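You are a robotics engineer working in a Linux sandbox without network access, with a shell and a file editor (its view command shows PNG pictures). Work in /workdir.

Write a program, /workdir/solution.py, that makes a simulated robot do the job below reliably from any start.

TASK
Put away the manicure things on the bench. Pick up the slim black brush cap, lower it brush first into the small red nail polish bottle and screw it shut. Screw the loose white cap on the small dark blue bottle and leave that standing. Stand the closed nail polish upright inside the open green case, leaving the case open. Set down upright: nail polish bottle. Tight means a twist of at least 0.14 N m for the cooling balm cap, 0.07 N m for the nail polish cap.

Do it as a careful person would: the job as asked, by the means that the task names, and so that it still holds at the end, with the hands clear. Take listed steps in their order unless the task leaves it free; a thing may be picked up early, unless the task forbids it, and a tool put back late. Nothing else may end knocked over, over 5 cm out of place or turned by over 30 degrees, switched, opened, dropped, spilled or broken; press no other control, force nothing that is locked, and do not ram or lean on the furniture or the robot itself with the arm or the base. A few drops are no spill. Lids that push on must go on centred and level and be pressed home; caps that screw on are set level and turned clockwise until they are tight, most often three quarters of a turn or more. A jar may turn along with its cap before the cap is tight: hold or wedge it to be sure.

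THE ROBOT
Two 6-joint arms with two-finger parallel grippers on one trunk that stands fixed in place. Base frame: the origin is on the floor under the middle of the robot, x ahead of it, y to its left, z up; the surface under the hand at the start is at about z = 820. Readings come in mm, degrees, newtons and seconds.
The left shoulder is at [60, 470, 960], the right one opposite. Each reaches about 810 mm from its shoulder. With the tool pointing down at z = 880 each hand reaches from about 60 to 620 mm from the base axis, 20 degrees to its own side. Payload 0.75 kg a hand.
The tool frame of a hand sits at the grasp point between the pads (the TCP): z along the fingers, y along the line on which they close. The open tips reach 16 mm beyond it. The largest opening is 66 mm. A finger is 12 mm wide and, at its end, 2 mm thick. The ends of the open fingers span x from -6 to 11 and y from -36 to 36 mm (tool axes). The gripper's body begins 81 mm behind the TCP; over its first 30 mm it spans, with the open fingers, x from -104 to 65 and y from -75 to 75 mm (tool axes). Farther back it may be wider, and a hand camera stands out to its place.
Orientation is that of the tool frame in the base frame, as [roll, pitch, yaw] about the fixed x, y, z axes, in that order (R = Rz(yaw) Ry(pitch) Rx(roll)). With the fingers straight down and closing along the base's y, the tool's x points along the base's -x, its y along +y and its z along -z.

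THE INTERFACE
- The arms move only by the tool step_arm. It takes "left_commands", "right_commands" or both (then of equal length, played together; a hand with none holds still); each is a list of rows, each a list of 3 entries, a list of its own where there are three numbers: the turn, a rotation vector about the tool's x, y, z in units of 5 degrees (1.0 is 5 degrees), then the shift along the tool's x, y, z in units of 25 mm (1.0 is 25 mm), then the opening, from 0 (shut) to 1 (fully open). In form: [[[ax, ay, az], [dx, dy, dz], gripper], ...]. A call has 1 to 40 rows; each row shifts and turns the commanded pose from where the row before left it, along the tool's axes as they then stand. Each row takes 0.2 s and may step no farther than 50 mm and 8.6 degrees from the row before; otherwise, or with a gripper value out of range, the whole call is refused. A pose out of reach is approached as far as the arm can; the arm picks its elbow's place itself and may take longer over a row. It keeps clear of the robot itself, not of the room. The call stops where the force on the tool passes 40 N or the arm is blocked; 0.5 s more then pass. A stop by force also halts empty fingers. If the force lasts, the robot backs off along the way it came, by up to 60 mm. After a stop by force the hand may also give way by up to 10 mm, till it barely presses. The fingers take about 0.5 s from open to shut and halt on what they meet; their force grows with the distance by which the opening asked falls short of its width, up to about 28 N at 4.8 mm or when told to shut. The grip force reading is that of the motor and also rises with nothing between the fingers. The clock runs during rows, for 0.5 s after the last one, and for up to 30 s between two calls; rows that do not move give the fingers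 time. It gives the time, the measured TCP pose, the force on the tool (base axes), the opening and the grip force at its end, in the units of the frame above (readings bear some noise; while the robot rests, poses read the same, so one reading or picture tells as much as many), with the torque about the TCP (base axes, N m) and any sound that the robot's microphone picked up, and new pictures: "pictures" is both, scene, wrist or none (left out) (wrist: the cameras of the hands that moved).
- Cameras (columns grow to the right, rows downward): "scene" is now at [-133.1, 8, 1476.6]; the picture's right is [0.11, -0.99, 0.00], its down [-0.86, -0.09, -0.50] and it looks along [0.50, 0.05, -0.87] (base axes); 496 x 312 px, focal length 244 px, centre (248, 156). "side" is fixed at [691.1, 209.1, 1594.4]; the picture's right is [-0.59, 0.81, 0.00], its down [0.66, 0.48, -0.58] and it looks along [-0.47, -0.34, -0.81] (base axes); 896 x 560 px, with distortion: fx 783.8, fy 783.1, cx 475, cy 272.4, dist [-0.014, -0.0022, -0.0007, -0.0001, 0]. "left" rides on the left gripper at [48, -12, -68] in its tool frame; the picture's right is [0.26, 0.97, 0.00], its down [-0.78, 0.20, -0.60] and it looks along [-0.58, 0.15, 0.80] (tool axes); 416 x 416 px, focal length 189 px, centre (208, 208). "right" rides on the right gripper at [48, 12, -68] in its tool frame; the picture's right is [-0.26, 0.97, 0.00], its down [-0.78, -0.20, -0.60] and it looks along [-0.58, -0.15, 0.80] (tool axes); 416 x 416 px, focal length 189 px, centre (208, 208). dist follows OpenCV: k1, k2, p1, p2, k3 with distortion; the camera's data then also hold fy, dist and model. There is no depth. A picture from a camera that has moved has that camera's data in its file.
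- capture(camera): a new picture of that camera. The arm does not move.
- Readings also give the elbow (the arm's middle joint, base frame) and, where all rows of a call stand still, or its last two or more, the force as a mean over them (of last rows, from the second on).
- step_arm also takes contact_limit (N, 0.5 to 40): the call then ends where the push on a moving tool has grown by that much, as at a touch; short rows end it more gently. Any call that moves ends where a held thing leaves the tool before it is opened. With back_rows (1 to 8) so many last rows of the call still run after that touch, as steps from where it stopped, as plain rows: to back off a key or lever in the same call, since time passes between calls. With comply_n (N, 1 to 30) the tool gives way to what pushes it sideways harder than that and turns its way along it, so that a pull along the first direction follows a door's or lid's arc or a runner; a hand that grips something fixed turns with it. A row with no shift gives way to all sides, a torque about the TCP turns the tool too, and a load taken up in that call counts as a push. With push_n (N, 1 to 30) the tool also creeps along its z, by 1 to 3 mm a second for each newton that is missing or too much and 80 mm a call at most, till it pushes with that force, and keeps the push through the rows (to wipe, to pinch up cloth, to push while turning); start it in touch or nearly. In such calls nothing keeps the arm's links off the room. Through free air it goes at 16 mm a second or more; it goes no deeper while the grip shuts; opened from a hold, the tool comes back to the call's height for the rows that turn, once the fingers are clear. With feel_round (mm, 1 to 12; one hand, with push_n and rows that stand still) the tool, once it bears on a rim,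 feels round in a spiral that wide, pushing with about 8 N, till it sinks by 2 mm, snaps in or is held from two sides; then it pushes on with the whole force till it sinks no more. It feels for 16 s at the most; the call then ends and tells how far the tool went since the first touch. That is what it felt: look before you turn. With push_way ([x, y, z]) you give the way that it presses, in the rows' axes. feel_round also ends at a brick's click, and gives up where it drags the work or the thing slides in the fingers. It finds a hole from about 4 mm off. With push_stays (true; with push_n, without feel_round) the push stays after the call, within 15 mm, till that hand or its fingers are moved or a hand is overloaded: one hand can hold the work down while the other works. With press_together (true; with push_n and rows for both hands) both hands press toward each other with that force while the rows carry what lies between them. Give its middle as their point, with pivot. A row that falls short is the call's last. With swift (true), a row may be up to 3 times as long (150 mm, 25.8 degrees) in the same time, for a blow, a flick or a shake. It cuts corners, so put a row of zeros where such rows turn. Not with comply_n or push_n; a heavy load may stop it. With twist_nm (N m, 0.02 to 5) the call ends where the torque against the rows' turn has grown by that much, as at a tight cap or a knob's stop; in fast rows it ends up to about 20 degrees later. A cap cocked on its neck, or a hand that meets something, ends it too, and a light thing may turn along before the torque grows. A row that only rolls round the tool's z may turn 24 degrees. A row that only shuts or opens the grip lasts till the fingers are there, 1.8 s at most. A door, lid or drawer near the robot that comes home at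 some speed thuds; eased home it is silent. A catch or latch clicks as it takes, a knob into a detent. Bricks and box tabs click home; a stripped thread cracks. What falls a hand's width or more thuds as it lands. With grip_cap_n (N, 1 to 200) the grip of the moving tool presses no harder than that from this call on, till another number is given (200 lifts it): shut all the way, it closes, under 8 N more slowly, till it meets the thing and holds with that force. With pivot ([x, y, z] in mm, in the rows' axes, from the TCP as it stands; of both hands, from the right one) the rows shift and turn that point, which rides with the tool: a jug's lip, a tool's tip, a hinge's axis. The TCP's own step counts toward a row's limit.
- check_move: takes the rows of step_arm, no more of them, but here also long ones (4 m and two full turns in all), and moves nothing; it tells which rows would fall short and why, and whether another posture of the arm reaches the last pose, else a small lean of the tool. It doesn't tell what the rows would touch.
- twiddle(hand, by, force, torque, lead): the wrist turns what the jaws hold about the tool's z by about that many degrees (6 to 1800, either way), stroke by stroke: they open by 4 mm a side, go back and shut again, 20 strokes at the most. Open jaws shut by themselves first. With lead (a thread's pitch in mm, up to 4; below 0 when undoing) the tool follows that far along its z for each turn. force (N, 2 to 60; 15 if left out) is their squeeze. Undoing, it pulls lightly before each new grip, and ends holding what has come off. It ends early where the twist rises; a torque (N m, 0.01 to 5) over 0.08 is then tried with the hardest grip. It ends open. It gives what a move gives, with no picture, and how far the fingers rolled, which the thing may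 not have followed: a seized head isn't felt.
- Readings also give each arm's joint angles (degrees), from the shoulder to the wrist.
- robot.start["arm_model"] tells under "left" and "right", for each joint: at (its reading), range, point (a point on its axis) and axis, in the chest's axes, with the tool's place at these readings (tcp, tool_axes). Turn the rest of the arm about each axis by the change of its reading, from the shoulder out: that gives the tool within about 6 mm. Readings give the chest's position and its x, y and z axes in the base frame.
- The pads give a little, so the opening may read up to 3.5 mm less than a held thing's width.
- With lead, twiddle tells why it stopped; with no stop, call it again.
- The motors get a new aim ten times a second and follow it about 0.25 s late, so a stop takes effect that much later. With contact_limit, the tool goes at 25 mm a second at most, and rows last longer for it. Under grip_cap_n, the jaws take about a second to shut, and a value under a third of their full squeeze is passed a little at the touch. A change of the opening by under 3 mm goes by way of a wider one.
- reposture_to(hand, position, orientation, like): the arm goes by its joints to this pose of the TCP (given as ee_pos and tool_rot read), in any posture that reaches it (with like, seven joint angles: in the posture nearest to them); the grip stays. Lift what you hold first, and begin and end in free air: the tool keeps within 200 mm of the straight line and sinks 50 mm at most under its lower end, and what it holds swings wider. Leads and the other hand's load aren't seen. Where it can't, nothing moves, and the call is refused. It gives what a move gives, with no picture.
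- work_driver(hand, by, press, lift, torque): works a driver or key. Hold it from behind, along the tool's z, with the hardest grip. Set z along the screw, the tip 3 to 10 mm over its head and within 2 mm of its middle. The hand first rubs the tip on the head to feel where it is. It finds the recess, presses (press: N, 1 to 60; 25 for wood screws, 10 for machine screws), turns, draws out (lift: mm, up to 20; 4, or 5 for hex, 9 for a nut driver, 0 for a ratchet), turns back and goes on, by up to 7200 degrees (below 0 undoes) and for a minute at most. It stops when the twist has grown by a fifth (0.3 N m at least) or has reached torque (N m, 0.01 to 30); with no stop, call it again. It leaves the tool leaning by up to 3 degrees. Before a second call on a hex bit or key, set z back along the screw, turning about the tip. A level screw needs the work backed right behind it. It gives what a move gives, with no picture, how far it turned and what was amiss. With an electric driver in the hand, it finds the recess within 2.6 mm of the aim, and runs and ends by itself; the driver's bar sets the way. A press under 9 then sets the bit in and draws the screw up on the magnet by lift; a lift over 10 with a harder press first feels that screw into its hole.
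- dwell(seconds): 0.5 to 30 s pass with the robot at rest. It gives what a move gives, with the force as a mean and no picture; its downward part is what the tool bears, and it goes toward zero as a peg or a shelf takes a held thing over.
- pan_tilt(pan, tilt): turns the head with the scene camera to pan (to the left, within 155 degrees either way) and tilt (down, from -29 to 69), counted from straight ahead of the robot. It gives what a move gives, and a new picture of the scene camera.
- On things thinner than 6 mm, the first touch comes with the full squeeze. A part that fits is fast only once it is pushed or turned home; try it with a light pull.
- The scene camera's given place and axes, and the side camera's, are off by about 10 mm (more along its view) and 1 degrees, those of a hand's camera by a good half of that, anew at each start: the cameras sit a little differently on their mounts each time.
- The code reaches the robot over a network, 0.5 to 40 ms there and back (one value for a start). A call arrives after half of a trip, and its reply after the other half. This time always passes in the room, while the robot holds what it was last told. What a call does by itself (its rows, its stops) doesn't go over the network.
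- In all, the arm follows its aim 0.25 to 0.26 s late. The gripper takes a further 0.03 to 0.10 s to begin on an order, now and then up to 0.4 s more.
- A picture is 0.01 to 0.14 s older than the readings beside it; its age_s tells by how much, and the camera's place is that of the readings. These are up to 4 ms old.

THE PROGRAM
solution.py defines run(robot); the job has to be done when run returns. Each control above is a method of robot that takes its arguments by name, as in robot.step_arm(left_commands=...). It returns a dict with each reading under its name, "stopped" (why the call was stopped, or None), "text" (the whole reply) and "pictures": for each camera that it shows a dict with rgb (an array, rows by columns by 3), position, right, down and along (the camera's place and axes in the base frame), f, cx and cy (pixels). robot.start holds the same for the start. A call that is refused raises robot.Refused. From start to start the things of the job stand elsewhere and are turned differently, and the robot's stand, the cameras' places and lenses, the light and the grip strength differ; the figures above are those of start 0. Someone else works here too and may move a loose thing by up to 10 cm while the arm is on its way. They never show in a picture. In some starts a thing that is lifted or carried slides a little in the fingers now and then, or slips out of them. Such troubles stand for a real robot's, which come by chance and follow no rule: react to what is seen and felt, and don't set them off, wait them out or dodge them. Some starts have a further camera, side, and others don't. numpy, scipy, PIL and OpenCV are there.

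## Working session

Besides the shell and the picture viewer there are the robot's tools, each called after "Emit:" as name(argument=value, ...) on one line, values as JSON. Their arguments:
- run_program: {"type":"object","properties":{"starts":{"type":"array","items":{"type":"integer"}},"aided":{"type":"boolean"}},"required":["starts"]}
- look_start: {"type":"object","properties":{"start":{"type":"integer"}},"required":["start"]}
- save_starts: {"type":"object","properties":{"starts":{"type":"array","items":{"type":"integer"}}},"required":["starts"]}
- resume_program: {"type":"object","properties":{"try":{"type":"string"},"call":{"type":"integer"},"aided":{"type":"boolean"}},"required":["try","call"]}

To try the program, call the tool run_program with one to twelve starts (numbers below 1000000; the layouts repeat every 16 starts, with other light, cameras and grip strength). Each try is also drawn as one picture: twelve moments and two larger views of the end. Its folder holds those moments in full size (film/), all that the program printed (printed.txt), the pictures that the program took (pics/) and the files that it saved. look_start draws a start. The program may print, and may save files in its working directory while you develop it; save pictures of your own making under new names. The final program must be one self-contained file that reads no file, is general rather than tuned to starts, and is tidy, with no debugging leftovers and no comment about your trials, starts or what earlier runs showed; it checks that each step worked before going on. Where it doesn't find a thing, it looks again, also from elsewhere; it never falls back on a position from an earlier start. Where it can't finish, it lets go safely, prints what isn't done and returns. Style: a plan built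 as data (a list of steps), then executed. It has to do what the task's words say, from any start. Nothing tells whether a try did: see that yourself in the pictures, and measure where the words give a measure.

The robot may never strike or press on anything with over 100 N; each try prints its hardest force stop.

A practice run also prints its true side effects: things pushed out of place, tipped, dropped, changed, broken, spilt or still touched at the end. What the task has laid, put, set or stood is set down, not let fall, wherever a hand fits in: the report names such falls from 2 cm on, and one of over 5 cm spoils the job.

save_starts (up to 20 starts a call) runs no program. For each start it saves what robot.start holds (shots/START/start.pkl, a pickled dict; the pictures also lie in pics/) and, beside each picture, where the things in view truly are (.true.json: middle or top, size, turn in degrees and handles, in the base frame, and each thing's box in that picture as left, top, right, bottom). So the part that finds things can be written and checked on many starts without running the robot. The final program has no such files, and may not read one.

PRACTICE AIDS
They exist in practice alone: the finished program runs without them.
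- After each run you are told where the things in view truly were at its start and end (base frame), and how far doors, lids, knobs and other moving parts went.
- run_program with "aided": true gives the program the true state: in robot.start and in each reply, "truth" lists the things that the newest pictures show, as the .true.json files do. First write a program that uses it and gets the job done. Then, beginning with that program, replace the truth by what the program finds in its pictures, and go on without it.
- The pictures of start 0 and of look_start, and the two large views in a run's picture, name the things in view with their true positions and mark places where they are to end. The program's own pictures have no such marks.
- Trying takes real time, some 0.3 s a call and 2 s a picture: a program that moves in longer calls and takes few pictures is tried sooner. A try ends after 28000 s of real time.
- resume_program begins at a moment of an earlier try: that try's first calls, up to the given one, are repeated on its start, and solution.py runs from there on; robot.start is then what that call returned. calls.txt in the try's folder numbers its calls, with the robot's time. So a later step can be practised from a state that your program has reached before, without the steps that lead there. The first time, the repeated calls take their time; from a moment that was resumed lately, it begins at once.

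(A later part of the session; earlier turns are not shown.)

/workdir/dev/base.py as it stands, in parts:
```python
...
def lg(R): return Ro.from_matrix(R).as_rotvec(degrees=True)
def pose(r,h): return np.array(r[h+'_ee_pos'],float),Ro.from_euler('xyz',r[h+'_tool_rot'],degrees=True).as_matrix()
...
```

```bash
cd /workdir; ls runs/002_start0 runs/002_start0/pics | head -20; cut -c1-260 runs/002_start0/printed.txt | head -150; head -5 runs/002_start0/calls.txt | cut -c1-200
```

```text
runs/002_start0:
calls.txt
film
film.png
log.pkl
pics
printed.txt
solution.py

runs/002_start0/pics:
000_left.json
000_left.png
000_right.json
000_right.png
000_scene.json
000_scene.png
000_side.json
000_side.png
004_right.json
004_right.png
/workdir/runs/002_start0 True ['Refused', 'start']
<class 'list'> [{'name': 'nail polish bottle', 'centre': [462.0, -185.0, 837.0], 'size': [29.0, 27.0, 35.0], 'yaw': -163.0, 'tilt': 0, 'foot_top_z': [820.0, 855.0]}, {'name': 'cooling balm bottle', 'centre': [430.0, -12.0, 854.0], 'size': [32.0, 32.0, 68.0], '
zero t 0.8 p [ 266.7 -114.7 1081.7] err [ 0.  -0.1  0. ] rot [-0.   0.1  0. ] F [-2.4, -3.4, -3.2] M [0.17, -0.22, -0.05] w 66.1 0.1 q [59.8, 11.0, 0.0, 71.7, 0.0, 98.0, 59.8]
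zero t 1.5 p [ 266.7 -114.7 1081.7] err [ 0.  -0.1  0. ] rot [-0.   0.1  0. ] F [-1.9, -1.4, -2.4] M [0.16, -0.2, -0.06] w 66.1 0.0 q [59.8, 11.0, 0.0, 71.7, 0.0, 98.0, 59.8]
clock: 1.5
left_ee_pos: [330.6, 127.6, 1038.7]
left_tool_rot: [179.4, -0.5, -180.0]
left_force: [-2.7, 3.4, -3.1]
left_mean force: [-3.55, 3.44, -3.13]
left_moment: [-0.22, -0.26, -0.01]
left_width: 66.1
left_grasp_force: 0.0
left_joint angles: [51.7, 15.8, 0.0, 73.0, 0.0, 92.0, 51.6]
left_elbow: [144.1, 361.0, 1230.7]
right_ee_pos: [266.7, -114.7, 1081.7]
right_tool_rot: [-179.4, -0.3, -180.0]
right_force: [-1.9, -1.4, -2.4]
right_mean force: [-1.75, -1.6, -2.34]
right_moment: [0.16, -0.2, -0.06]
right_width: 66.1
right_grasp_force: 0.0
right_joint angles: [59.8, 11.0, 0.0, 71.7, 0.0, 98.0, 59.8]
right_elbow: [120.0, -368.5, 1242.7]
right joints allow a turn about the tool's z of: [110.0, -230.0]
chest position: [-0.1, 0.1, 960.2]
chest axes: [[1.0, 0.0, 0.0], [0.0, 1.0, 0.0], [0.0, 0.0, 1.0]]
head pan, tilt: [6.2, 59.9]
['stopped', 'text', 'clock', 'left_ee_pos', 'left_tool_rot', 'left_force', 'left_mean force', 'left_moment', 'left_width', 'left_grasp_force', 'left_joint angles', 'left_elbow', 'right_ee_pos', 'right_tool_rot', 'right_force', 'right_mean force', 'right_moment
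mv t 5.9 p [ 398.3 -199.1 1004.3] err [-1.7  0.9  4.3] rot [ 0.4 -0.3  0.1] F [0.9, 1.1, 5.3] M [-0.32, 0.26, -0.04] w 66.1 0.1 q [38.6, 14.7, 0.0, 81.3, 0.2, 83.6, 38.5]
dw t 8.4 p [ 398.6 -199.3 1003.5] err [-1.4  0.7  3.5] rot [ 0.4 -0.2  0.1] F [-1.1, 0.2, 4.2] M [-0.28, 0.22, -0.03] w 66.1 0.1 q [38.6, 14.7, 0.0, 81.4, 0.2, 83.6, 38.4]
mv t 9.3 p [ 401.  -199.2  956.5] err [1.  0.8 6.5] rot [ 0.5 -0.3  0.1] F [1.7, 1.5, 6.0] M [-0.25, 0.21, -0.04] w 66.1 0.1 q [38.4, 16.6, 0.0, 87.7, 0.2, 75.2, 38.2]
dw t 11.8 p [ 400.9 -199.4  954.9] err [0.9 0.6 4.9] rot [ 0.5 -0.3  0.1] F [-0.1, 0.3, 5.1] M [-0.26, 0.24, -0.01] w 66.1 0.1 q [38.3, 16.7, 0.0, 87.9, 0.2, 74.9, 38.2]
mv t 13.1 p [ 399.4 -102.1  953.6] err [-0.6 -2.1  3.6] rot [0.2 0.  0.1] F [-13.0, -14.2, -4.1] M [0.24, -0.24, 0.03] w 66.1 0.0 q [47.2, 30.2, 0.0, 66.7, 0.2, 83.0, 47.0]
dw t 15.7 p [ 399.7 -101.1  953.8] err [-0.3 -1.1  3.8] rot [0.2 0.  0.1] F [-10.8, -12.5, -3.9] M [0.25, -0.19, 0.01] w 66.1 0.0 q [47.3, 30.4, 0.0, 66.3, 0.2, 83.2, 47.1]
mv t 17.2 p [340.8  -0.4 952.2] err [ 0.8 -0.4  2.2] rot [0.1 0.  0.2] F [-12.6, -21.8, -5.7] M [0.29, -0.09, 0.04] w 66.1 0.2 q [59.1, 42.7, 0.0, 45.0, 0.1, 92.3, 58.9]
dw t 19.7 p [341.    0.2 952.4] err [1.  0.2 2.4] rot [0.1 0.  0.2] F [-11.0, -19.8, -4.3] M [0.34, -0.09, 0.01] w 66.1 0.0 q [59.1, 42.9, 0.0, 44.6, 0.1, 92.4, 58.9]
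mv t 20.8 p [401.   -8.2 950.4] err [-29.    3.8   0.4] rot [-0.2  0.1  0. ] F [-7.3, -8.3, -0.7] M [0.23, -0.18, -0.04] w 66.1 0.1 q [53.5, 58.8, 0.0, 14.5, 0.1, 106.9, 53.5]
dw t 23.3 p [401.8  -7.4 951.6] err [-28.2   4.6   1.6] rot [0.1 0.  0.1] F [-4.7, -5.0, 0.9] M [0.28, -0.19, -0.05] w 66.1 0.1 q [53.5, 59.1, 0.0, 13.8, 0.1, 107.1, 53.4]
clock: 23.3
left_ee_pos: [300.2, 329.5, 1048.7]
left_tool_rot: [-179.8, -0.4, -179.7]
left_force: [5.1, -3.0, 1.0]
left_mean force: [5.01, -3.72, 0.31]
left_moment: [-0.01, -0.01, 0.01]
left_width: 66.1
left_grasp_force: 0.0
left_joint angles: [30.0, -15.0, 0.0, 108.2, 0.3, 87.1, 30.2]
left_elbow: [42.4, 481.0, 1264.8]
right_ee_pos: [401.8, -7.4, 951.6]
right_tool_rot: [179.9, 0.0, -179.9]
right_force: [-4.7, -5.0, 0.9]
right_mean force: [-4.93, -5.85, 0.63]
right_moment: [0.28, -0.19, -0.05]
right_width: 66.1
right_grasp_force: 0.1
right_joint angles: [53.5, 59.1, 0.0, 13.8, 0.1, 107.1, 53.4]
right_elbow: [231.3, -239.8, 1063.9]
chest position: [-0.1, 0.1, 960.2]
chest axes: [[1.0, 0.0, 0.0], [0.0, 1.0, 0.0], [0.0, 0.0, 1.0]]
head pan, tilt: [6.2, 59.9]
small0 t 26.2 p [ 371.6 -196.1  943.2] err [-29.9   3.9  -6.8] rot [-0.7   1.    0.11] F [7.9, 7.8, -2.0] M [-0.32, 0.23, 0.02] w 66.1 0.0 q [41.2, 14.7, 0.0, 93.2, 0.2, 73.3, 41.0]
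small0 t 26.9 p [ 372.9 -197.1  943.1] err [-30.1   2.9  -6.9] rot [-0.6  0.9  0.1] F [0.0, 0.5, -4.2] M [0.01, -0.15, 0.02] w 66.1 0.1 q [41.0, 14.7, 0.0, 93.2, 0.2, 73.3, 40.8]
small0 t 27.7 p [ 373.4 -197.6  943.3] err [-31.1   2.4  -6.7] rot [-0.6  0.9  0.1] F [-1.5, 0.0, -4.2] M [-0.12, 0.0, 0.03] w 66.1 0.1 q [40.9, 14.7, 0.0, 93.2, 0.2, 73.3, 40.7]
small0 t 28.4 p [ 374.7 -198.   943.9] err [-31.3   2.   -6.1] rot [-0.5  0.8  0.1] F [-5.6, -1.8, -4.3] M [0.0, -0.15, -0.01] w 66.1 0.0 q [40.8, 14.7, 0.0, 93.1, 0.2, 73.3, 40.6]
small0 t 29.1 p [ 377.2 -198.1  946. ] err [-30.3   1.9  -4. ] rot [-0.3  0.5  0.1] F [-7.1, -5.3, -5.2] M [0.15, -0.27, 0.01] w 66.1 0.1 q [40.5, 14.7, 0.0, 92.7, 0.2, 73.3, 40.3]
small0 t 29.8 p [ 379.2 -198.   948.1] err [-29.8   2.   -1.9] rot [-0.1  0.4  0.1] F [-8.0, -5.5, -4.5] M [0.13, -0.34, -0.04] w 66.1 0.1 q [40.4, 14.7, 0.0, 92.3, 0.2, 73.5, 40.2]
small0 t 30.5 p [ 379.2 -198.   948.2] err [-28.3   2.   -1.8] rot [-0.1  0.4  0.1] F [0.6, 0.2, -0.4] M [-0.12, 0.0, 0.0] w 66.1 0.0 q [40.4, 14.7, 0.0, 92.2, 0.2, 73.5, 40.2]
small0 t 31.2 p [ 379.2 -198.   948.1] err [-26.8   2.   -1.9] rot [-0.1  0.4  0.1] F [4.7, 3.6, 0.4] M [-0.17, 0.07, 0.02] w 66.1 0.0 q [40.4, 14.7, 0.0, 92.3, 0.2, 73.5, 40.2]
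small0 t 31.9 p [ 378.  -197.6  947.5] err [-26.5   2.4  -2.5] rot [-0.2  0.4  0.1] F [9.3, 6.1, 2.9] M [-0.29, 0.2, 0.08] w 66.1 0.1 q [40.5, 14.7, 0.0, 92.4, 0.2, 73.5, 40.2]
small0 t 32.7 p [ 376.5 -197.7  946. ] err [-26.5   2.3  -4. ] rot [-0.3  0.6  0.1] F [8.1, 7.4, 1.9] M [-0.24, 0.17, 0.04] w 66.1 0.1 q [40.6, 14.7, 0.0, 92.7, 0.2, 73.3, 40.4]
small0 t 33.4 p [ 374.4 -197.4  944.2] err [-27.1   2.6  -5.8] rot [-0.5  0.8  0.1] F [10.4, 8.3, 1.6] M [-0.28, 0.25, 0.04] w 66.1 0.0 q [40.8, 14.6, 0.0, 93.1, 0.2, 73.2, 40.6]
small0 t 34.1 p [ 373.1 -197.5  943.2] err [-26.9   2.5  -6.8] rot [-0.6  0.9  0.1] F [12.8, 9.4, 1.0] M [-0.26, 0.2, 0.05] w 66.1 0.0 q [41.0, 14.6, 0.0, 93.3, 0.2, 73.2, 40.7]
small0 t 34.8 p [ 371.7 -197.5  942. ] err [-26.8   2.5  -8. ] rot [-0.7   1.1   0.11] F [12.3, 10.5, 0.9] M [-0.3, 0.22, 0.05] w 66.1 0.1 q [41.1, 14.6, 0.0, 93.5, 0.2, 73.2, 40.8]
small0 t 35.5 p [ 370.2 -197.8  942.1] err [-26.8   2.2  -7.9] rot [-0.7   1.1   0.11] F [13.3, 10.1, 1.0] M [-0.28, 0.29, 0.05] w 66.1 0.1 q [41.2, 14.4, 0.0, 93.8, 0.2, 73.1, 40.9]
small1 t 36.3 p [ 369.6 -197.1  942.1] err [-27.4   1.4  -7.9] rot [-0.7   1.1   0.11] F [11.4, 8.9, -0.2] M [-0.31, 0.24, 0.08] w 66.1 0.0 q [41.3, 14.4, 0.0, 93.9, 0.2, 73.1, 41.1]
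small1 t 37.0 p [ 368.5 -196.1  942.2] err [-28.5   0.9  -7.8] rot [-0.7   1.1   0.11] F [5.6, 2.5, -2.8] M [-0.13, 0.12, 0.03] w 66.1 0.1 q [41.5, 14.4, 0.0, 93.9, 0.2, 73.1, 41.3]
small1 t 37.7 p [ 368.1 -195.6  942.4] err [-28.9  -0.1  -7.6] rot [-0.7   1.    0.11] F [0.5, -1.1, -4.4] M [-0.04, -0.04, 0.08] w 66.1 0.1 q [41.6, 14.4, 0.0, 93.9, 0.2, 73.1, 41.3]
small1 t 38.4 p [ 367.5 -194.   942.7] err [-29.5   0.   -7.3] rot [-0.6   1.    0.11] F [-0.6, -2.5, -4.0] M [-0.11, 0.01, 0.06] w 66.1 0.1 q [41.8, 14.4, 0.0, 93.8, 0.2, 73.1, 41.6]
small1 t 39.1 p [ 367.8 -192.4  944. ] err [-29.2   0.1  -6. ] rot [-0.5  0.8  0.1] F [-4.0, -4.1, -6.1] M [0.07, -0.16, 0.07] w 66.1 0.2 q [42.0, 14.4, 0.0, 93.5, 0.2, 73.1, 41.7]
small1 t 39.9 p [ 368.5 -190.2  946.1] err [-28.5   0.8  -3.9] rot [-0.2  0.5  0.1] F [-5.9, -6.1, -5.6] M [0.23, -0.32, 0.08] w 66.1 0.1 q [42.1, 14.4, 0.0, 93.1, 0.2, 73.1, 41.9]
small1 t 40.6 p [ 368.6 -190.1  946.3] err [-28.4   2.4  -3.7] rot [-0.2  0.5  0.1] F [-2.7, -2.9, -3.3] M [0.16, -0.23, 0.04] w 66.1 0.0 q [42.1, 14.3, 0.0, 93.1, 0.2, 73.1, 41.9]
small1 t 41.3 p [ 368.6 -190.1  946.4] err [-28.4   3.9  -3.6] rot [-0.2  0.5  0.1] F [4.8, 5.2, -0.3] M [0.04, -0.09, 0.01] w 66.1 0.1 q [42.1, 14.3, 0.0, 93.1, 0.2, 73.1, 41.9]
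small1 t 42.0 p [ 368.2 -190.9  945.7] err [-28.8   4.6  -4.3] rot [-0.3  0.6  0.1] F [8.1, 7.9, 2.4] M [-0.27, 0.25, -0.02] w 66.1 0.1 q [42.1, 14.3, 0.0, 93.2, 0.2, 73.1, 41.9]
small1 t 42.7 p [ 369.1 -192.9  945. ] err [-27.9   4.1  -5. ] rot [-0.4  0.7  0.1] F [8.5, 8.7, 2.0] M [-0.22, 0.19, -0.01] w 66.1 0.1 q [41.8, 14.3, 0.0, 93.4, 0.2, 73.1, 41.6]
small1 t 43.5 p [ 368.4 -194.1  943.7] err [-28.6   4.4  -6.3] rot [-0.5  0.8  0.1] F [10.4, 10.0, 1.1] M [-0.19, 0.16, -0.02] w 66.1 0.0 q [41.7, 14.3, 0.0, 93.7, 0.2, 73.0, 41.5]
small1 t 44.2 p [ 368.2 -196.5  942. ] err [-28.8   3.5  -8. ] rot [-0.7   1.1   0.11] F [11.6, 11.5, 0.6] M [-0.31, 0.25, 0.0] w 66.1 0.1 q [41.5, 14.3, 0.0, 94.1, 0.2, 73.0, 41.3]
small1 t 44.9 p [ 368.5 -197.5  941.8] err [-28.5   4.   -8.2] rot [-0.7   1.1   0.11] F [11.5, 11.4, 0.4] M [-0.31, 0.24, -0.03] w 66.1 0.0 q [41.4, 14.2, 0.0, 94.2, 0.2, 72.9, 41.2]
small1 t 45.6 p [ 368.6 -198.9  941.7] err [-28.4   4.1  -8.3] rot [-0.7   1.1   0.11] F [12.4, 11.7, 0.6] M [-0.28, 0.24, 0.02] w 66.1 0.1 q [41.2, 14.1, 0.0, 94.4, 0.2, 72.9, 41.0]
small2 t 46.4 p [ 368.7 -199.1  942.2] err [-28.3   3.9  -9.3] rot [-0.7   1.    0.11] F [7.8, 8.1, -3.3] M [0.08, -0.2, -0.02] w 66.1 0.1 q [41.2, 14.0, 0.0, 94.4, 0.2, 72.9, 41.0]
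small2 t 47.1 p [ 368.5 -199.3  943.8] err [-28.5   3.7  -9.2] rot [-0.6  0.9  0.1] F [9.6, 9.1, -2.7] M [0.15, -0.26, 0.01] w 66.1 0.0 q [41.2, 13.8, 0.0, 94.4, 0.2, 72.9, 41.0]
small2 t 47.8 p [ 367.7 -199.9  944. ] err [-29.3   3.1 -10.5] rot [-0.8   1.1   0.11] F [3.7, 3.0, -5.8] M [0.19, -0.31, 0.05] w 66.1 0.0 q [41.2, 13.7, 0.0, 94.4, 0.2, 73.3, 41.0]
small2 t 48.5 p [ 367.8 -200.3  944.7] err [-29.2   2.7 -11.3] rot [-0.7   1.1   0.11] F [4.2, 3.9, -6.5] M [0.22, -0.31, 0.0] w 66.1 0.0 q [41.2, 13.7, 0.0, 94.4, 0.2, 73.3, 41.0]
small2 t 49.2 p [ 366.9 -200.9  945.5] err [-30.1   2.1 -12. ] rot [-0.9   1.3   0.11] F [0.1, 0.3, -8.7] M [0.19, -0.32, 0.04] w 66.1 0.2 q [41.2, 13.6, 0.0, 94.3, 0.2, 73.7, 41.0]
small2 t 50.0 p [ 366.9 -200.7  946.7] err [-30.1   2.3 -12.3] rot [-0.9   1.3   0.11] F [0.1, 0.4, -8.4] M [0.26, -0.34, -0.05] w 66.1 0.0 q [41.2, 13.5, 0.0, 94.2, 0.2, 73.9, 41.0]
small2 t 50.7 p [ 367.  -200.7  946.9] err [-30.    2.3 -10.6] rot [-0.9   1.3   0.11] F [4.2, 4.0, -4.6] M [-0.15, 0.07, 0.0] w 66.1 0.0 q [41.2, 13.5, 0.0, 94.2, 0.2, 73.9, 41.0]
small2 t 51.4 p [ 367.1 -200.6  947.1] err [-29.9   2.4  -8.9] rot [-0.9   1.3   0.11] F [4.7, 4.8, -3.0] M [-0.32, 0.21, 0.0] w 66.1 0.1 q [41.2, 13.5, 0.0, 94.1, 0.2, 73.9, 41.0]
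small2 t 52.1 p [ 368.  -200.   947.3] err [-29.    3.   -7.2] rot [-0.6   1.    0.11] F [6.8, 6.9, -0.2] M [-0.28, 0.26, -0.02] w 66.1 0.0 q [41.1, 13.5, 0.0, 94.1, 0.2, 73.6, 41.0]
small2 t 52.8 p [ 368.5 -199.6  947.3] err [-28.5   3.4  -5.7] rot [-0.5  0.9  0.1] F [9.4, 8.7, 0.8] M [-0.28, 0.24, 0.02] w 66.1 0.0 q [41.1, 13.5, 0.0, 94.2, 0.2, 73.4, 41.0]
small2 t 53.5 p [ 368.8 -199.3  947.1] err [-28.2   3.7  -4.4] rot [-0.4  0.7  0.1] F [8.7, 9.5, 2.0] M [-0.29, 0.22, 0.01] w 66.1 0.0 q [41.1, 13.5, 0.0, 94.2, 0.2, 73.1, 41.0]
small2 t 54.2 p [ 368.8 -199.5  945.8] err [-28.2   3.5  -4.2] rot [-0.4  0.7  0.1] F [9.1, 8.6, 2.5] M [-0.28, 0.29, -0.01] w 66.1 0.1 q [41.1, 13.5, 0.0, 94.4, 0.2, 72.9, 41.0]
small2 t 55.0 p [ 368.8 -199.5  945.4] err [-28.2   3.5  -3.1] rot [-0.3  0.7  0.1] F [9.6, 8.8, 2.8] M [-0.27, 0.29, 0.04] w 66.1 0.1 q [41.1, 13.5, 0.0, 94.6, 0.2, 72.7, 41.0]
small2 t 55.7 p [ 368.7 -199.5  944.6] err [-28.3   3.5  -2.4] rot [-0.2  0.6  0.1] F [8.6, 7.8, 2.8] M [-0.29, 0.27, 0.01] w 66.1 0.0 q [41.1, 13.4, 0.0, 94.7, 0.2, 72.4, 41.0]
roll30 t 57.2 p [ 368.3 -199.8  942.5] err [-28.7   3.2  -4.5] rot [0.09 0.76 0.6 ] F [1.6, 1.3, -2.3] M [0.09, -0.23, 0.09] w 66.1 0.2 q [40.9, 13.4, 0.0, 95.2, 0.6, 71.9, 70.1]
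roll60 t 58.7 p [ 368.2 -200.2  942.7] err [-28.8   2.8  -4.3] rot [-0.09  0.76  0.4 ] F [6.0, 5.4, 0.4] M [-0.21, 0.32, 0.04] w 66.1 0.3 q [41.0, 13.4, 0.0, 95.2, 0.5, 72.0, 100.4]
roll90 t 60.2 p [ 368.4 -199.9  942.7] err [-28.6   3.1  -4.3] rot [0.1 0.7 0.8] F [4.2, 4.2, -2.7] M [0.16, -0.35, 0.1] w 66.1 0.1 q [40.9, 13.4, 0.0, 95.2, 0.6, 71.9, 129.9]
roll60 t 61.8 p [ 368.3 -200.1  942.7] err [-28.7   2.9  -4.3] rot [ 0.05  0.72 -0.1 ] F [-1.4, -1.7, -2.9] M [0.17, -0.38, 0.02] w 66.1 0.1 q [40.9, 13.4, 0.0, 95.2, 0.6, 71.9, 100.9]
roll30 t 63.3 p [ 368.2 -200.1  942.8] err [-28.8   2.9  -4.2] rot [ 0.09  0.76 -0.2 ] F [5.2, 5.0, 0.0] M [-0.21, 0.25, -0.05] w 66.1 0.0 q [40.9, 13.3, 0.0, 95.2, 0.6, 71.9, 70.9]
roll0 t 64.8 p [ 368.6 -200.2  942.8] err [-28.4   2.8  -4.2] rot [-0.1  0.5 -0.5] F [6.0, 3.7, 0.8] M [0.0, 0.16, -0.06] w 66.1 0.1 q [41.0, 13.3, 0.0, 95.3, 0.3, 71.8, 41.4]
roll-30 t 66.3 p [ 367.7 -200.   942.2] err [-29.3   3.   -4.8] rot [ 0.05  0.72 -0.3 ] F [9.5, 8.2, 1.8] M [-0.29, 0.28, -0.01] w 66.1 0.0 q [41.0, 13.3, 0.0, 95.4, 0.5, 71.8, 11.1]
roll-60 t 67.8 p [ 367.6 -200.1  942.2] err [-29.4   2.9  -4.8] rot [ 0.04  0.67 -0.2 ] F [4.9, 5.3, 0.1] M [-0.19, 0.25, -0.04] w 66.1 0.1 q [41.0, 13.3, 0.0, 95.4, 0.5, 71.8, -19.0]
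roll-90 t 69.3 p [ 367.7 -200.1  942.2] err [-29.3   2.9  -4.8] rot [ 0.1  0.7 -0.2] F [4.5, 4.9, 0.7] M [-0.22, 0.22, 0.0] w 66.1 0.1 q [41.0, 13.3, 0.0, 95.4, 0.5, 71.8, -48.9]
roll-60 t 70.8 p [ 367.4 -200.6  942.6] err [-29.6   2.4  -4.4] rot [0.   0.81 0.2 ] F [-0.7, -1.0, -3.3] M [0.02, 0.09, 0.02] w 66.1 0.0 q [41.0, 13.3, 0.0, 95.4, 0.5, 72.0, -19.4]
roll-30 t 72.4 p [ 367.7 -200.4  942.8] err [-29.3   2.6  -4.2] rot [-0.04  0.67  0.3 ] F [2.4, 3.5, 0.7] M [-0.2, 0.32, 0.0] w 66.1 0.1 q [41.0, 13.2, 0.0, 95.4, 0.5, 71.9, 10.6]
roll0 t 73.9 p [ 367.9 -200.7  943. ] err [-29.1   2.3  -4. ] rot [-0.   0.7  0.5] F [-3.4, -2.5, -4.8] M [0.19, -0.36, 0.04] w 66.1 0.1 q [41.0, 13.2, 0.0, 95.4, 0.5, 71.9, 40.3]
g t 74.8 p [ 367.9 -200.6  943.1] err [-29.1   2.4  -3.9] rot [-0.   0.7  0. ] F [4.2, 2.7, -0.5] M [-0.23, 0.29, 0.06] w 50.0 0.1 q [41.0, 13.2, 0.0, 95.4, 0.5, 71.9, 40.8]
g t 75.7 p [ 367.9 -200.6  943.1] err [-29.1   2.4  -3.9] rot [-0.   0.7  0. ] F [4.1, 2.9, 0.9] M [-0.21, 0.28, 0.02] w 33.0 0.1 q [41.0, 13.2, 0.0, 95.4, 0.5, 71.9, 40.8]
g t 76.7 p [ 367.6 -200.5  943.2] err [-29.4   2.5  -3.8] rot [-0.   0.6  0. ] F [3.7, 3.1, -1.3] M [-0.24, 0.25, 0.05] w 17.0 0.1 q [41.0, 13.2, 0.0, 95.4, 0.5, 71.9, 40.8]
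g t 77.6 p [ 368.  -200.1  943.2] err [-29.    2.9  -3.8] rot [ 0.1  0.5 -0. ] F [5.4, 3.5, 1.0] M [-0.26, 0.34, 0.01] w 0.1 22.2 q [41.0, 13.2, 0.0, 95.4, 0.5, 71.7, 40.8]
g t 78.7 p [ 367.2 -200.3  943.4] err [-29.8   2.7  -3.6] rot [ 0.1  0.8 -0. ] F [-2.9, -1.4, -2.6] M [-0.05, -0.13, 0.0] w 65.9 0.0 q [41.0, 13.2, 0.0, 95.4, 0.6, 72.0, 40.8]
{'stopped': None, 'text': 'every row is in reach', 'every row is in reach': '', 'truth': [{'name': 'nail polish bottle', 'centre': [462.0, -185.0, 837.0], 'size': [29.0, 27.0, 35.0], 'yaw': -163.0, 'tilt': 0, 'foot_top_z': [820.0, 855.0]}, {'name': 'cooling ba
1 0.8 s step_arm
2 1.5 s step_arm
3 3.8 s step_arm
4 5.9 s step_arm
5 8.4 s dwell
```

```bash
cd /workdir
ls runs/002_start0/pics | sed -n 8,14p; python3 -c "
import pickle
L=pickle.load(open('runs/002_start0/log.pkl','rb'))
r=L[6]['r']; print(L[6]['tag'],list(r['pictures']),r['truth'][0]); 
import cv2,numpy as np
P=[l['r']['pictures']['right']['rgb'] for l in L if 'right' in l['r']['pictures']]
print(len(P))
idx=[2,3,4,5,49,50,51,57,61,62,63,64]
M=np.vstack([np.hstack([P[i] for i in idx[k*4:k*4+4]]) for k in range(3)])
cv2.imwrite('v/a.png',M[...,::-1])
"
```

```text
000_side.png
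004_right.json
004_right.png
007_right.json
007_right.png
010_right.json
010_right.png
mv ['right'] {'name': 'nail polish bottle', 'centre': [462.0, -185.0, 837.0], 'size': [29.0, 27.0, 35.0], 'yaw': -163.0, 'tilt': 0, 'foot_top_z': [820.0, 855.0]}
66
```

View /workdir/v/a.png

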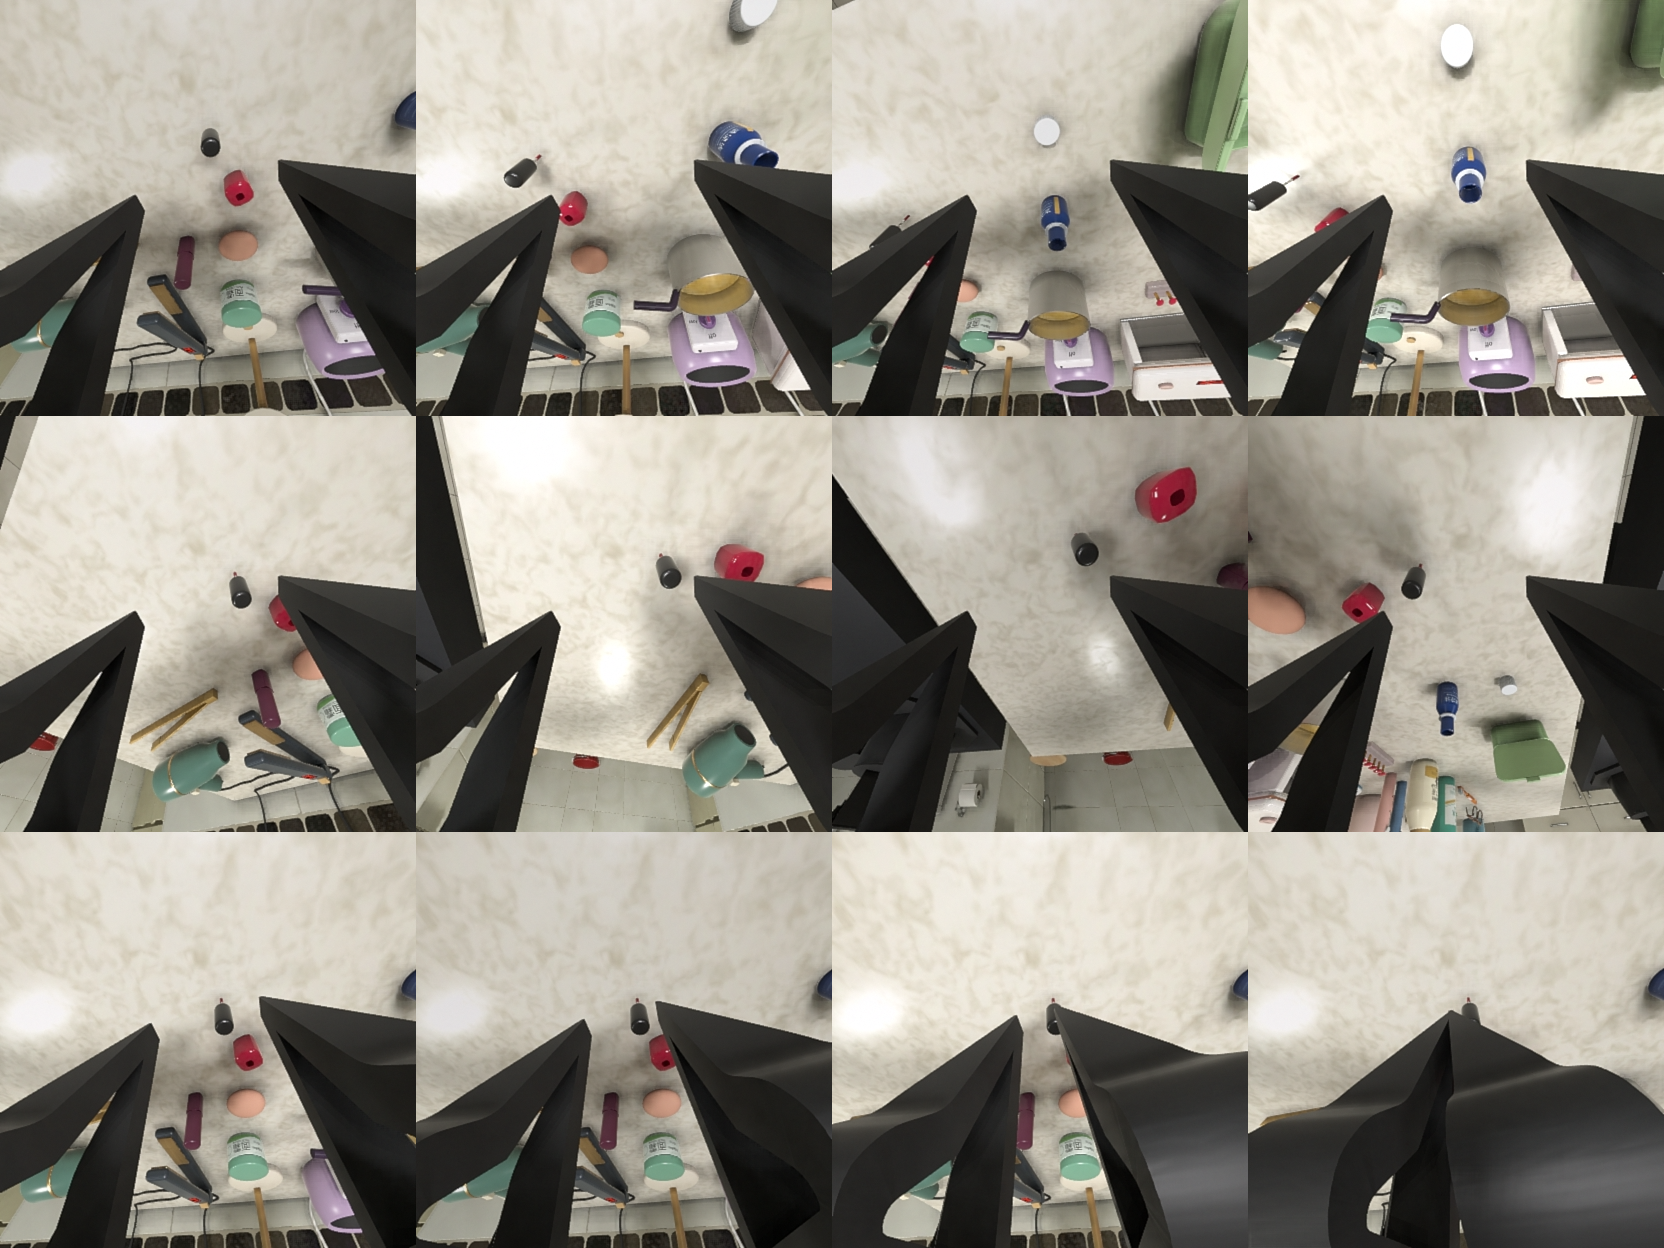

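```bash
cd /workdir; cat > dev/ba.py <<'E'
import numpy as np, cv2, pickle
from scipy.spatial.transform import Rotation as Ro
from scipy.optimize import least_squares
from scipy.sparse import lil_matrix
np.set_printoptions(precision=2,suppress=True,linewidth=160)
Z0=820.
class V:
    def __init__(s,pic):
        s.rgb=pic['rgb']; s.f=pic['f']; s.c=np.array([pic['cx']-.5,pic['cy']-.5])
        R=np.c_[pic['right'],pic['down'],pic['along']]; s.R0=Ro.from_matrix(R).as_matrix(); s.p0=np.array(pic['position'],float)
        s.R=s.R0.copy(); s.p=s.p0.copy()
        a=s.rgb.astype(np.float32); g=a.mean(2); med=np.median(a[:150].reshape(-1,3),0)
        n=a/med; ch=(n.max(2)-n.min(2))/(n.mean(2)+1e-3)
        m=((n.mean(2)>.5)&(cv2.blur(ch,(3,3))<.2)).astype(np.uint8)
        s.mask=cv2.erode(m,np.ones((7,7),np.uint8)); s.g=np.log(a[...,1]*.5+a[...,2]*.5+5)
    def proj(s,P):
        q=(P-s.p)@s.R; return q[...,:2]/q[...,2:]*s.f+s.c
    def plane(s,uv,z=Z0):
        d=np.concatenate([(uv-s.c)/s.f,np.ones(uv.shape[:-1]+(1,))],-1)@s.R.T
        return s.p+d*((z-s.p[2])/d[...,2:])
    def ortho(s,o,n,res):
        X,Y=np.meshgrid(o[0]+np.arange(n[0])*res,o[1]+np.arange(n[1])*res)
        P=np.stack([X,Y,np.full_like(X,Z0)],-1); q=(P-s.p)@s.R
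        uv=(q[...,:2]/np.maximum(q[...,2:],1)*s.f+s.c).astype(np.float32)
        g=cv2.remap(s.g,uv[...,0],uv[...,1],cv2.INTER_LINEAR); m=cv2.remap(s.mask,uv[...,0],uv[...,1],cv2.INTER_NEAREST).astype(np.float32)
        m*=(q[...,2]>10)&(np.hypot(X-s.p[0],Y-s.p[1])<1.3*(s.p[2]-Z0))
        b=lambda sg:cv2.GaussianBlur(g*m,(0,0),sg/res)/(cv2.GaussianBlur(m,(0,0),sg/res)+1e-6)
        return np.clip((b(1.2)-b(4.))*m,-.04,.04),m
def match(a,b,search,res=1.,half=16,minc=.6):
    c=(a.plane(np.array([208.,130]))+b.plane(np.array([208.,130])))[:2]/2
    n=int(440/res); o=c-220
    A,ma=a.ortho(o,(n,n),res); B,mb=b.ortho(o,(n,n),res)
    S=int(search/res); out=[]
    for y in range(half+S,n-half-S,20):
        for x in range(half+S,n-half-S,20):
            if ma[y-half:y+half+1,x-half:x+half+1].mean()<.95 or mb[y-half:y+half+1,x-half:x+half+1].mean()<.8: continue
            T=A[y-half:y+half+1,x-half:x+half+1]
            C=cv2.matchTemplate(B[y-half-S:y+half+S+1,x-half-S:x+half+S+1],T,cv2.TM_CCOEFF_NORMED)
            _,v,_,(i,j)=cv2.minMaxLoc(C)
            if v<minc or not(0<i<2*S and 0<j<2*S): continue
            w=C[j-1:j+2,i-1:i+2].astype(float)
            gr=np.array([w[1,2]-w[1,0],w[2,1]-w[0,1]])/2; xy=(w[2,2]+w[0,0]-w[0,2]-w[2,0])/4
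            H=np.array([[w[1,2]+w[1,0]-2*w[1,1],xy],[xy,w[2,1]+w[0,1]-2*w[1,1]]])
            if np.linalg.det(H)<=1e-9: continue
            d=-np.linalg.solve(H,gr)
            if abs(d).max()>1: continue
            out.append([x,y,x+i-S+d[0],y+j-S+d[1]])
    if len(out)<8: return None
    out=np.array(out)*res+np.r_[o,o]
    H,inl=cv2.findHomography(out[:,:2],out[:,2:],cv2.RANSAC,1.5 if search>6 else 1.)
    if H is None or inl.sum()<8: return None
    out=out[inl.ravel()>0]; z=np.full((len(out),1),Z0)
    return a.proj(np.c_[out[:,:2],z]),b.proj(np.c_[out[:,2:],z])
def solve(Vs,M,sp=10,sr=5,anch=[]):
    n=len(Vs)
    x0=np.concatenate([np.r_[v.p-v.p0,Ro.from_matrix(v.R@v.R0.T).as_rotvec(degrees=True)] for v in Vs])
    def setx(x):
        x=x.reshape(-1,6); Rs=Ro.from_rotvec(x[:,3:],degrees=True).as_matrix()
        for v,xx,R in zip(Vs,x,Rs): v.p=v.p0+xx[:3]; v.R=R@v.R0
    def res(x):
        setx(x); r=[(x.reshape(-1,6)/([sp]*3+[sr]*3)).ravel()]
        for i,j,ua,ub in M:
            r.append((Vs[j].proj(Vs[i].plane(ua))-ub).ravel()/.3)
        for i,P,uv in anch: r.append((Vs[i].proj(P)-uv)/.3)
        return np.concatenate(r)
    m=len(res(x0)); S=lil_matrix((m,6*n),dtype=int); S[np.arange(6*n),np.arange(6*n)]=1; k=6*n
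    for i,j,ua,ub in M:
        S[k:k+ua.size,6*i:6*i+6]=1; S[k:k+ua.size,6*j:6*j+6]=1; k+=ua.size
    for i,P,uv in anch: S[k:k+2,6*i:6*i+6]=1; k+=2
    from scipy.optimize._numdiff import approx_derivative, group_columns
    S=S.tocsr(); G=group_columns(S); x=x0
    for it in range(8):
        r=res(x); J=approx_derivative(res,x,abs_step=1e-4,method='2-point',sparsity=(S,G))
        w=1/np.sqrt(1+(r/2)**2); w[:6*n]=1
        Jw=J.multiply(w[:,None]).tocsr(); x=x-np.linalg.solve((Jw.T@J).toarray(),Jw.T@r)
    r=res(x); return np.sqrt(np.mean(r[6*n:]**2))*.3
def ba(Vs,pairs,anchf=None):
    for search in (28,5,3):
        M=[]
        for i,j in pairs:
            m=match(Vs[i],Vs[j],search)
            if m: M.append((i,j)+m)
        e=solve(Vs,M,anch=anchf(Vs) if anchf and search<20 else []); print('search',search,'pairs',len(M),'/',len(pairs),'pts',sum(len(m[2]) for m in M),'rms px %.2f'%e)
    return M
E
cat > dev/a1.py <<'E'
import sys,time; sys.path.insert(0,'/workdir/dev')
from ba import *
from base import pose,lg
L=pickle.load(open('runs/002_start0/log.pkl','rb'))
L=[l for l in L if 'right' in l['r']['pictures']]
Vs=[V(l['r']['pictures']['right']) for l in L]
n=len(Vs)
pairs=[(i,j) for i in range(n) for j in (1,2,3,4,6,50,51,56,57) if i!=j and not(i in (1,2,3,4,6,50,51,56,57) and i>j)]
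t=time.time(); M=ba(Vs,pairs); print(time.time()-t)
for k,(l,v) in enumerate(zip(L,Vs)):
    p,R=pose(l['r'],'right'); D=v.R@v.R0.T
    pt=v.p+D@(p-v.p0)
    if k<8 or k>47 or k%3==0: print(k,l['tag'],p,'dcam',v.p-v.p0,'dtcp',pt-p,'rot',lg(D),'tool',R.T@lg(D))
E
python3 dev/a1.py
```

```text
search 28 pairs 549 / 549 pts 42777 rms px 0.21
search 5 pairs 549 / 549 pts 41895 rms px 0.18
search 3 pairs 549 / 549 pts 41825 rms px 0.19
115.40825939178467
0 start [ 266.7 -114.6 1081.7] dcam [-2.4   0.92  4.66] dtcp [-4.57  0.31  3.33] rot [-0.58  1.81  0.12] tool [ 0.58  1.81 -0.14]
1 mv [ 398.3 -199.1 1004.3] dcam [0.64 0.15 1.9 ] dtcp [-1.85  0.03  0.26] rot [-0.15  2.06  0.08] tool [ 0.15  2.06 -0.07]
2 mv [ 401.  -199.2  956.5] dcam [1.14 0.01 0.73] dtcp [-1.39 -0.16 -0.94] rot [-0.16  2.09  0.02] tool [ 0.16  2.09 -0.  ]
3 mv [ 399.4 -102.1  953.6] dcam [1.52 2.49 0.37] dtcp [-0.94  2.07 -1.19] rot [-0.37  2.03  0.05] tool [ 0.37  2.03 -0.04]
4 mv [340.8  -0.4 952.2] dcam [-0.12  5.24  0.75] dtcp [-2.29  4.63 -0.59] rot [-0.57  1.81  0.11] tool [ 0.57  1.81 -0.1 ]
5 mv [401.   -8.2 950.4] dcam [ 0.25  3.83 -1.25] dtcp [-2.15  3.17 -2.72] rot [-0.65  2.01  0.17] tool [ 0.65  2.01 -0.18]
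6 mv [ 371.1 -194.4  943. ] dcam [ 0.15  0.4  -0.31] dtcp [-2.34  0.11 -1.87] rot [-0.21  2.03 -0.04] tool [0.21 2.03 0.02]
7 small [ 371.6 -196.1  943.2] dcam [ 0.09 -0.46 -0.35] dtcp [-2.42 -0.7  -1.91] rot [-0.19  2.05 -0.  ] tool [ 0.19  2.05 -0.02]
9 small [ 373.4 -197.6  943.3] dcam [ 0.22 -0.21 -0.3 ] dtcp [-2.27 -0.49 -1.86] rot [-0.21  2.03 -0.02] tool [0.2  2.03 0.01]
12 small [ 379.2 -198.   948.1] dcam [ 0.43  0.08 -0.25] dtcp [-2.07 -0.13 -1.85] rot [-0.18  2.05  0.01] tool [ 0.17  2.05 -0.01]
15 small [ 378.  -197.6  947.5] dcam [ 0.36 -0.05 -0.25] dtcp [-2.18 -0.32 -1.85] rot [-0.21  2.08 -0.01] tool [0.21 2.08 0.  ]
18 small [ 373.1 -197.5  943.2] dcam [ 0.09 -0.23 -0.43] dtcp [-2.37 -0.47 -1.97] rot [-0.19  2.   -0.03] tool [0.18 2.   0.01]
21 small [ 369.6 -197.1  942.1] dcam [-0.1  -0.21 -0.35] dtcp [-2.54 -0.46 -1.87] rot [-0.19  1.99 -0.03] tool [0.19 1.99 0.  ]
24 small [ 367.5 -194.   942.7] dcam [ 0.   -0.33 -0.27] dtcp [-2.54 -0.59 -1.85] rot [-0.19  2.06 -0.03] tool [0.18 2.06 0.02]
27 small [ 368.6 -190.1  946.3] dcam [ 0.24 -0.02 -0.11] dtcp [-2.23 -0.31 -1.69] rot [-0.22  2.02 -0.01] tool [0.22 2.02 0.01]
30 small [ 369.1 -192.9  945. ] dcam [ 0.03  0.08 -0.16] dtcp [-2.42 -0.19 -1.7 ] rot [-0.22  2.   -0.02] tool [0.21 2.   0.  ]
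33 small [ 368.5 -197.5  941.8] dcam [-0.08 -0.4  -0.39] dtcp [-2.55 -0.63 -1.93] rot [-0.18  2.   -0.01] tool [ 0.17  2.   -0.01]
36 small [ 368.5 -199.3  943.8] dcam [-0.24 -0.34 -0.43] dtcp [-2.69 -0.58 -1.95] rot [-0.18  1.99 -0.02] tool [0.18 1.99 0.01]
39 small [ 366.9 -200.9  945.5] dcam [-0.03 -0.29 -0.24] dtcp [-2.53 -0.53 -1.78] rot [-0.17  2.03 -0.04] tool [0.17 2.03 0.01]
42 small [ 367.1 -200.6  947.1] dcam [-0.33 -0.48 -0.37] dtcp [-2.79 -0.68 -1.88] rot [-0.16  2.   -0.  ] tool [ 0.16  2.   -0.03]
45 small [ 368.8 -199.3  947.1] dcam [-0.02 -0.4  -0.08] dtcp [-2.46 -0.64 -1.61] rot [-0.18  2.   -0.01] tool [0.18 2.   0.  ]
48 small [ 368.7 -199.5  944.6] dcam [-0.09 -0.18 -0.48] dtcp [-2.53 -0.42 -2.02] rot [-0.2   1.99 -0.  ] tool [ 0.19  1.99 -0.  ]
49 roll [ 368.3 -199.8  942.5] dcam [-0.24 -0.3  -1.11] dtcp [-2.28 -0.2  -2.13] rot [0.07 1.69 0.03] tool [ 0.77  1.5  -0.03]
50 roll [ 368.2 -200.2  942.7] dcam [-0.64 -0.34 -1.49] dtcp [-2.16 -0.13 -1.87] rot [0.16 1.3  0.07] tool [ 1.04  0.79 -0.07]
51 roll [ 368.4 -199.9  942.7] dcam [-0.72 -0.33 -2.22] dtcp [-1.75 -0.35 -2.01] rot [-0.    0.91  0.07] tool [ 0.91  0.01 -0.07]
52 roll [ 368.3 -200.1  942.7] dcam [-0.71 -0.12 -1.68] dtcp [-2.29  0.02 -2.02] rot [ 0.13  1.27 -0.06] tool [1.03 0.74 0.06]
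53 roll [ 368.2 -200.1  942.8] dcam [-0.21 -0.38 -0.97] dtcp [-2.4  -0.37 -1.98] rot [ 0.08  1.71 -0.16] tool [0.79 1.52 0.17]
54 roll [ 368.6 -200.2  942.8] dcam [-0.16 -0.44 -0.22] dtcp [-2.6  -0.72 -1.76] rot [-0.16  1.98 -0.12] tool [0.17 1.98 0.12]
55 roll [ 367.7 -200.   942.2] dcam [0.14 0.06 0.03] dtcp [-2.51 -0.69 -1.82] rot [-0.56  2.17 -0.08] tool [-0.59  2.16  0.09]
56 roll [ 367.6 -200.1  942.2] dcam [ 0.    0.07 -0.13] dtcp [-2.5  -1.19 -1.92] rot [-0.98  2.1  -0.11] tool [-1.32  1.9   0.12]
57 roll [ 367.7 -200.1  942.2] dcam [ 0.03  0.24 -0.72] dtcp [-2.2  -1.38 -2.16] rot [-1.32  1.84 -0.02] tool [-1.84  1.33  0.04]
58 roll [ 367.4 -200.6  942.6] dcam [ 0.25  0.1  -0.19] dtcp [-2.44 -1.02 -1.99] rot [-0.98  2.13  0.13] tool [-1.36  1.91 -0.12]
59 roll [ 367.7 -200.4  942.8] dcam [ 0.3  -0.08 -0.13] dtcp [-2.41 -0.76 -2.01] rot [-0.58  2.2   0.05] tool [-0.61  2.19 -0.04]
60 roll [ 367.9 -200.7  943. ] dcam [-0.11 -0.46 -0.44] dtcp [-2.56 -0.64 -2.01] rot [-0.18  2.02  0.06] tool [ 0.17  2.02 -0.06]
61 grip [ 367.9 -200.6  943.1] dcam [-0.23 -0.27 -0.36] dtcp [-2.69 -0.48 -1.91] rot [-0.16  2.   -0.01] tool [0.16 2.   0.01]
62 grip [ 367.9 -200.6  943.1] dcam [-0.35 -0.28 -0.38] dtcp [-2.77 -0.47 -1.91] rot [-0.15  1.98 -0.01] tool [0.15 1.98 0.01]
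63 grip [ 367.6 -200.5  943.2] dcam [-0.2  -0.22 -0.4 ] dtcp [-2.68 -0.42 -1.96] rot [-0.16  2.03  0.  ] tool [0.16 2.03 0.  ]
64 grip [ 368.  -200.1  943.2] dcam [ 0.1  -0.07 -0.44] dtcp [-2.43 -0.27 -2.04] rot [-0.17  2.07  0.01] tool [ 0.17  2.07 -0.  ]
65 grip [ 367.2 -200.3  943.4] dcam [-0.15 -0.19 -0.38] dtcp [-2.61 -0.42 -1.92] rot [-0.18  2.   -0.  ] tool [0.18 2.   0.01]
```

```bash
cd /workdir
python3 -c "
import pickle
L=pickle.load(open('runs/002_start0/log.pkl','rb'))
import cv2,numpy as np
P=[l['r']['pictures']['right']['rgb'] for l in L if 'right' in l['r']['pictures']]
g=lambda im:(255*(im/255.)**0.5).astype(np.uint8)
M=np.vstack([cv2.resize(g(P[i][140:250,80:340]),None,fx=4,fy=4,interpolation=cv2.INTER_CUBIC) for i in [51,62,63]])
cv2.imwrite('v/a.png',M[...,::-1])
"
```

```text
(no output)
```

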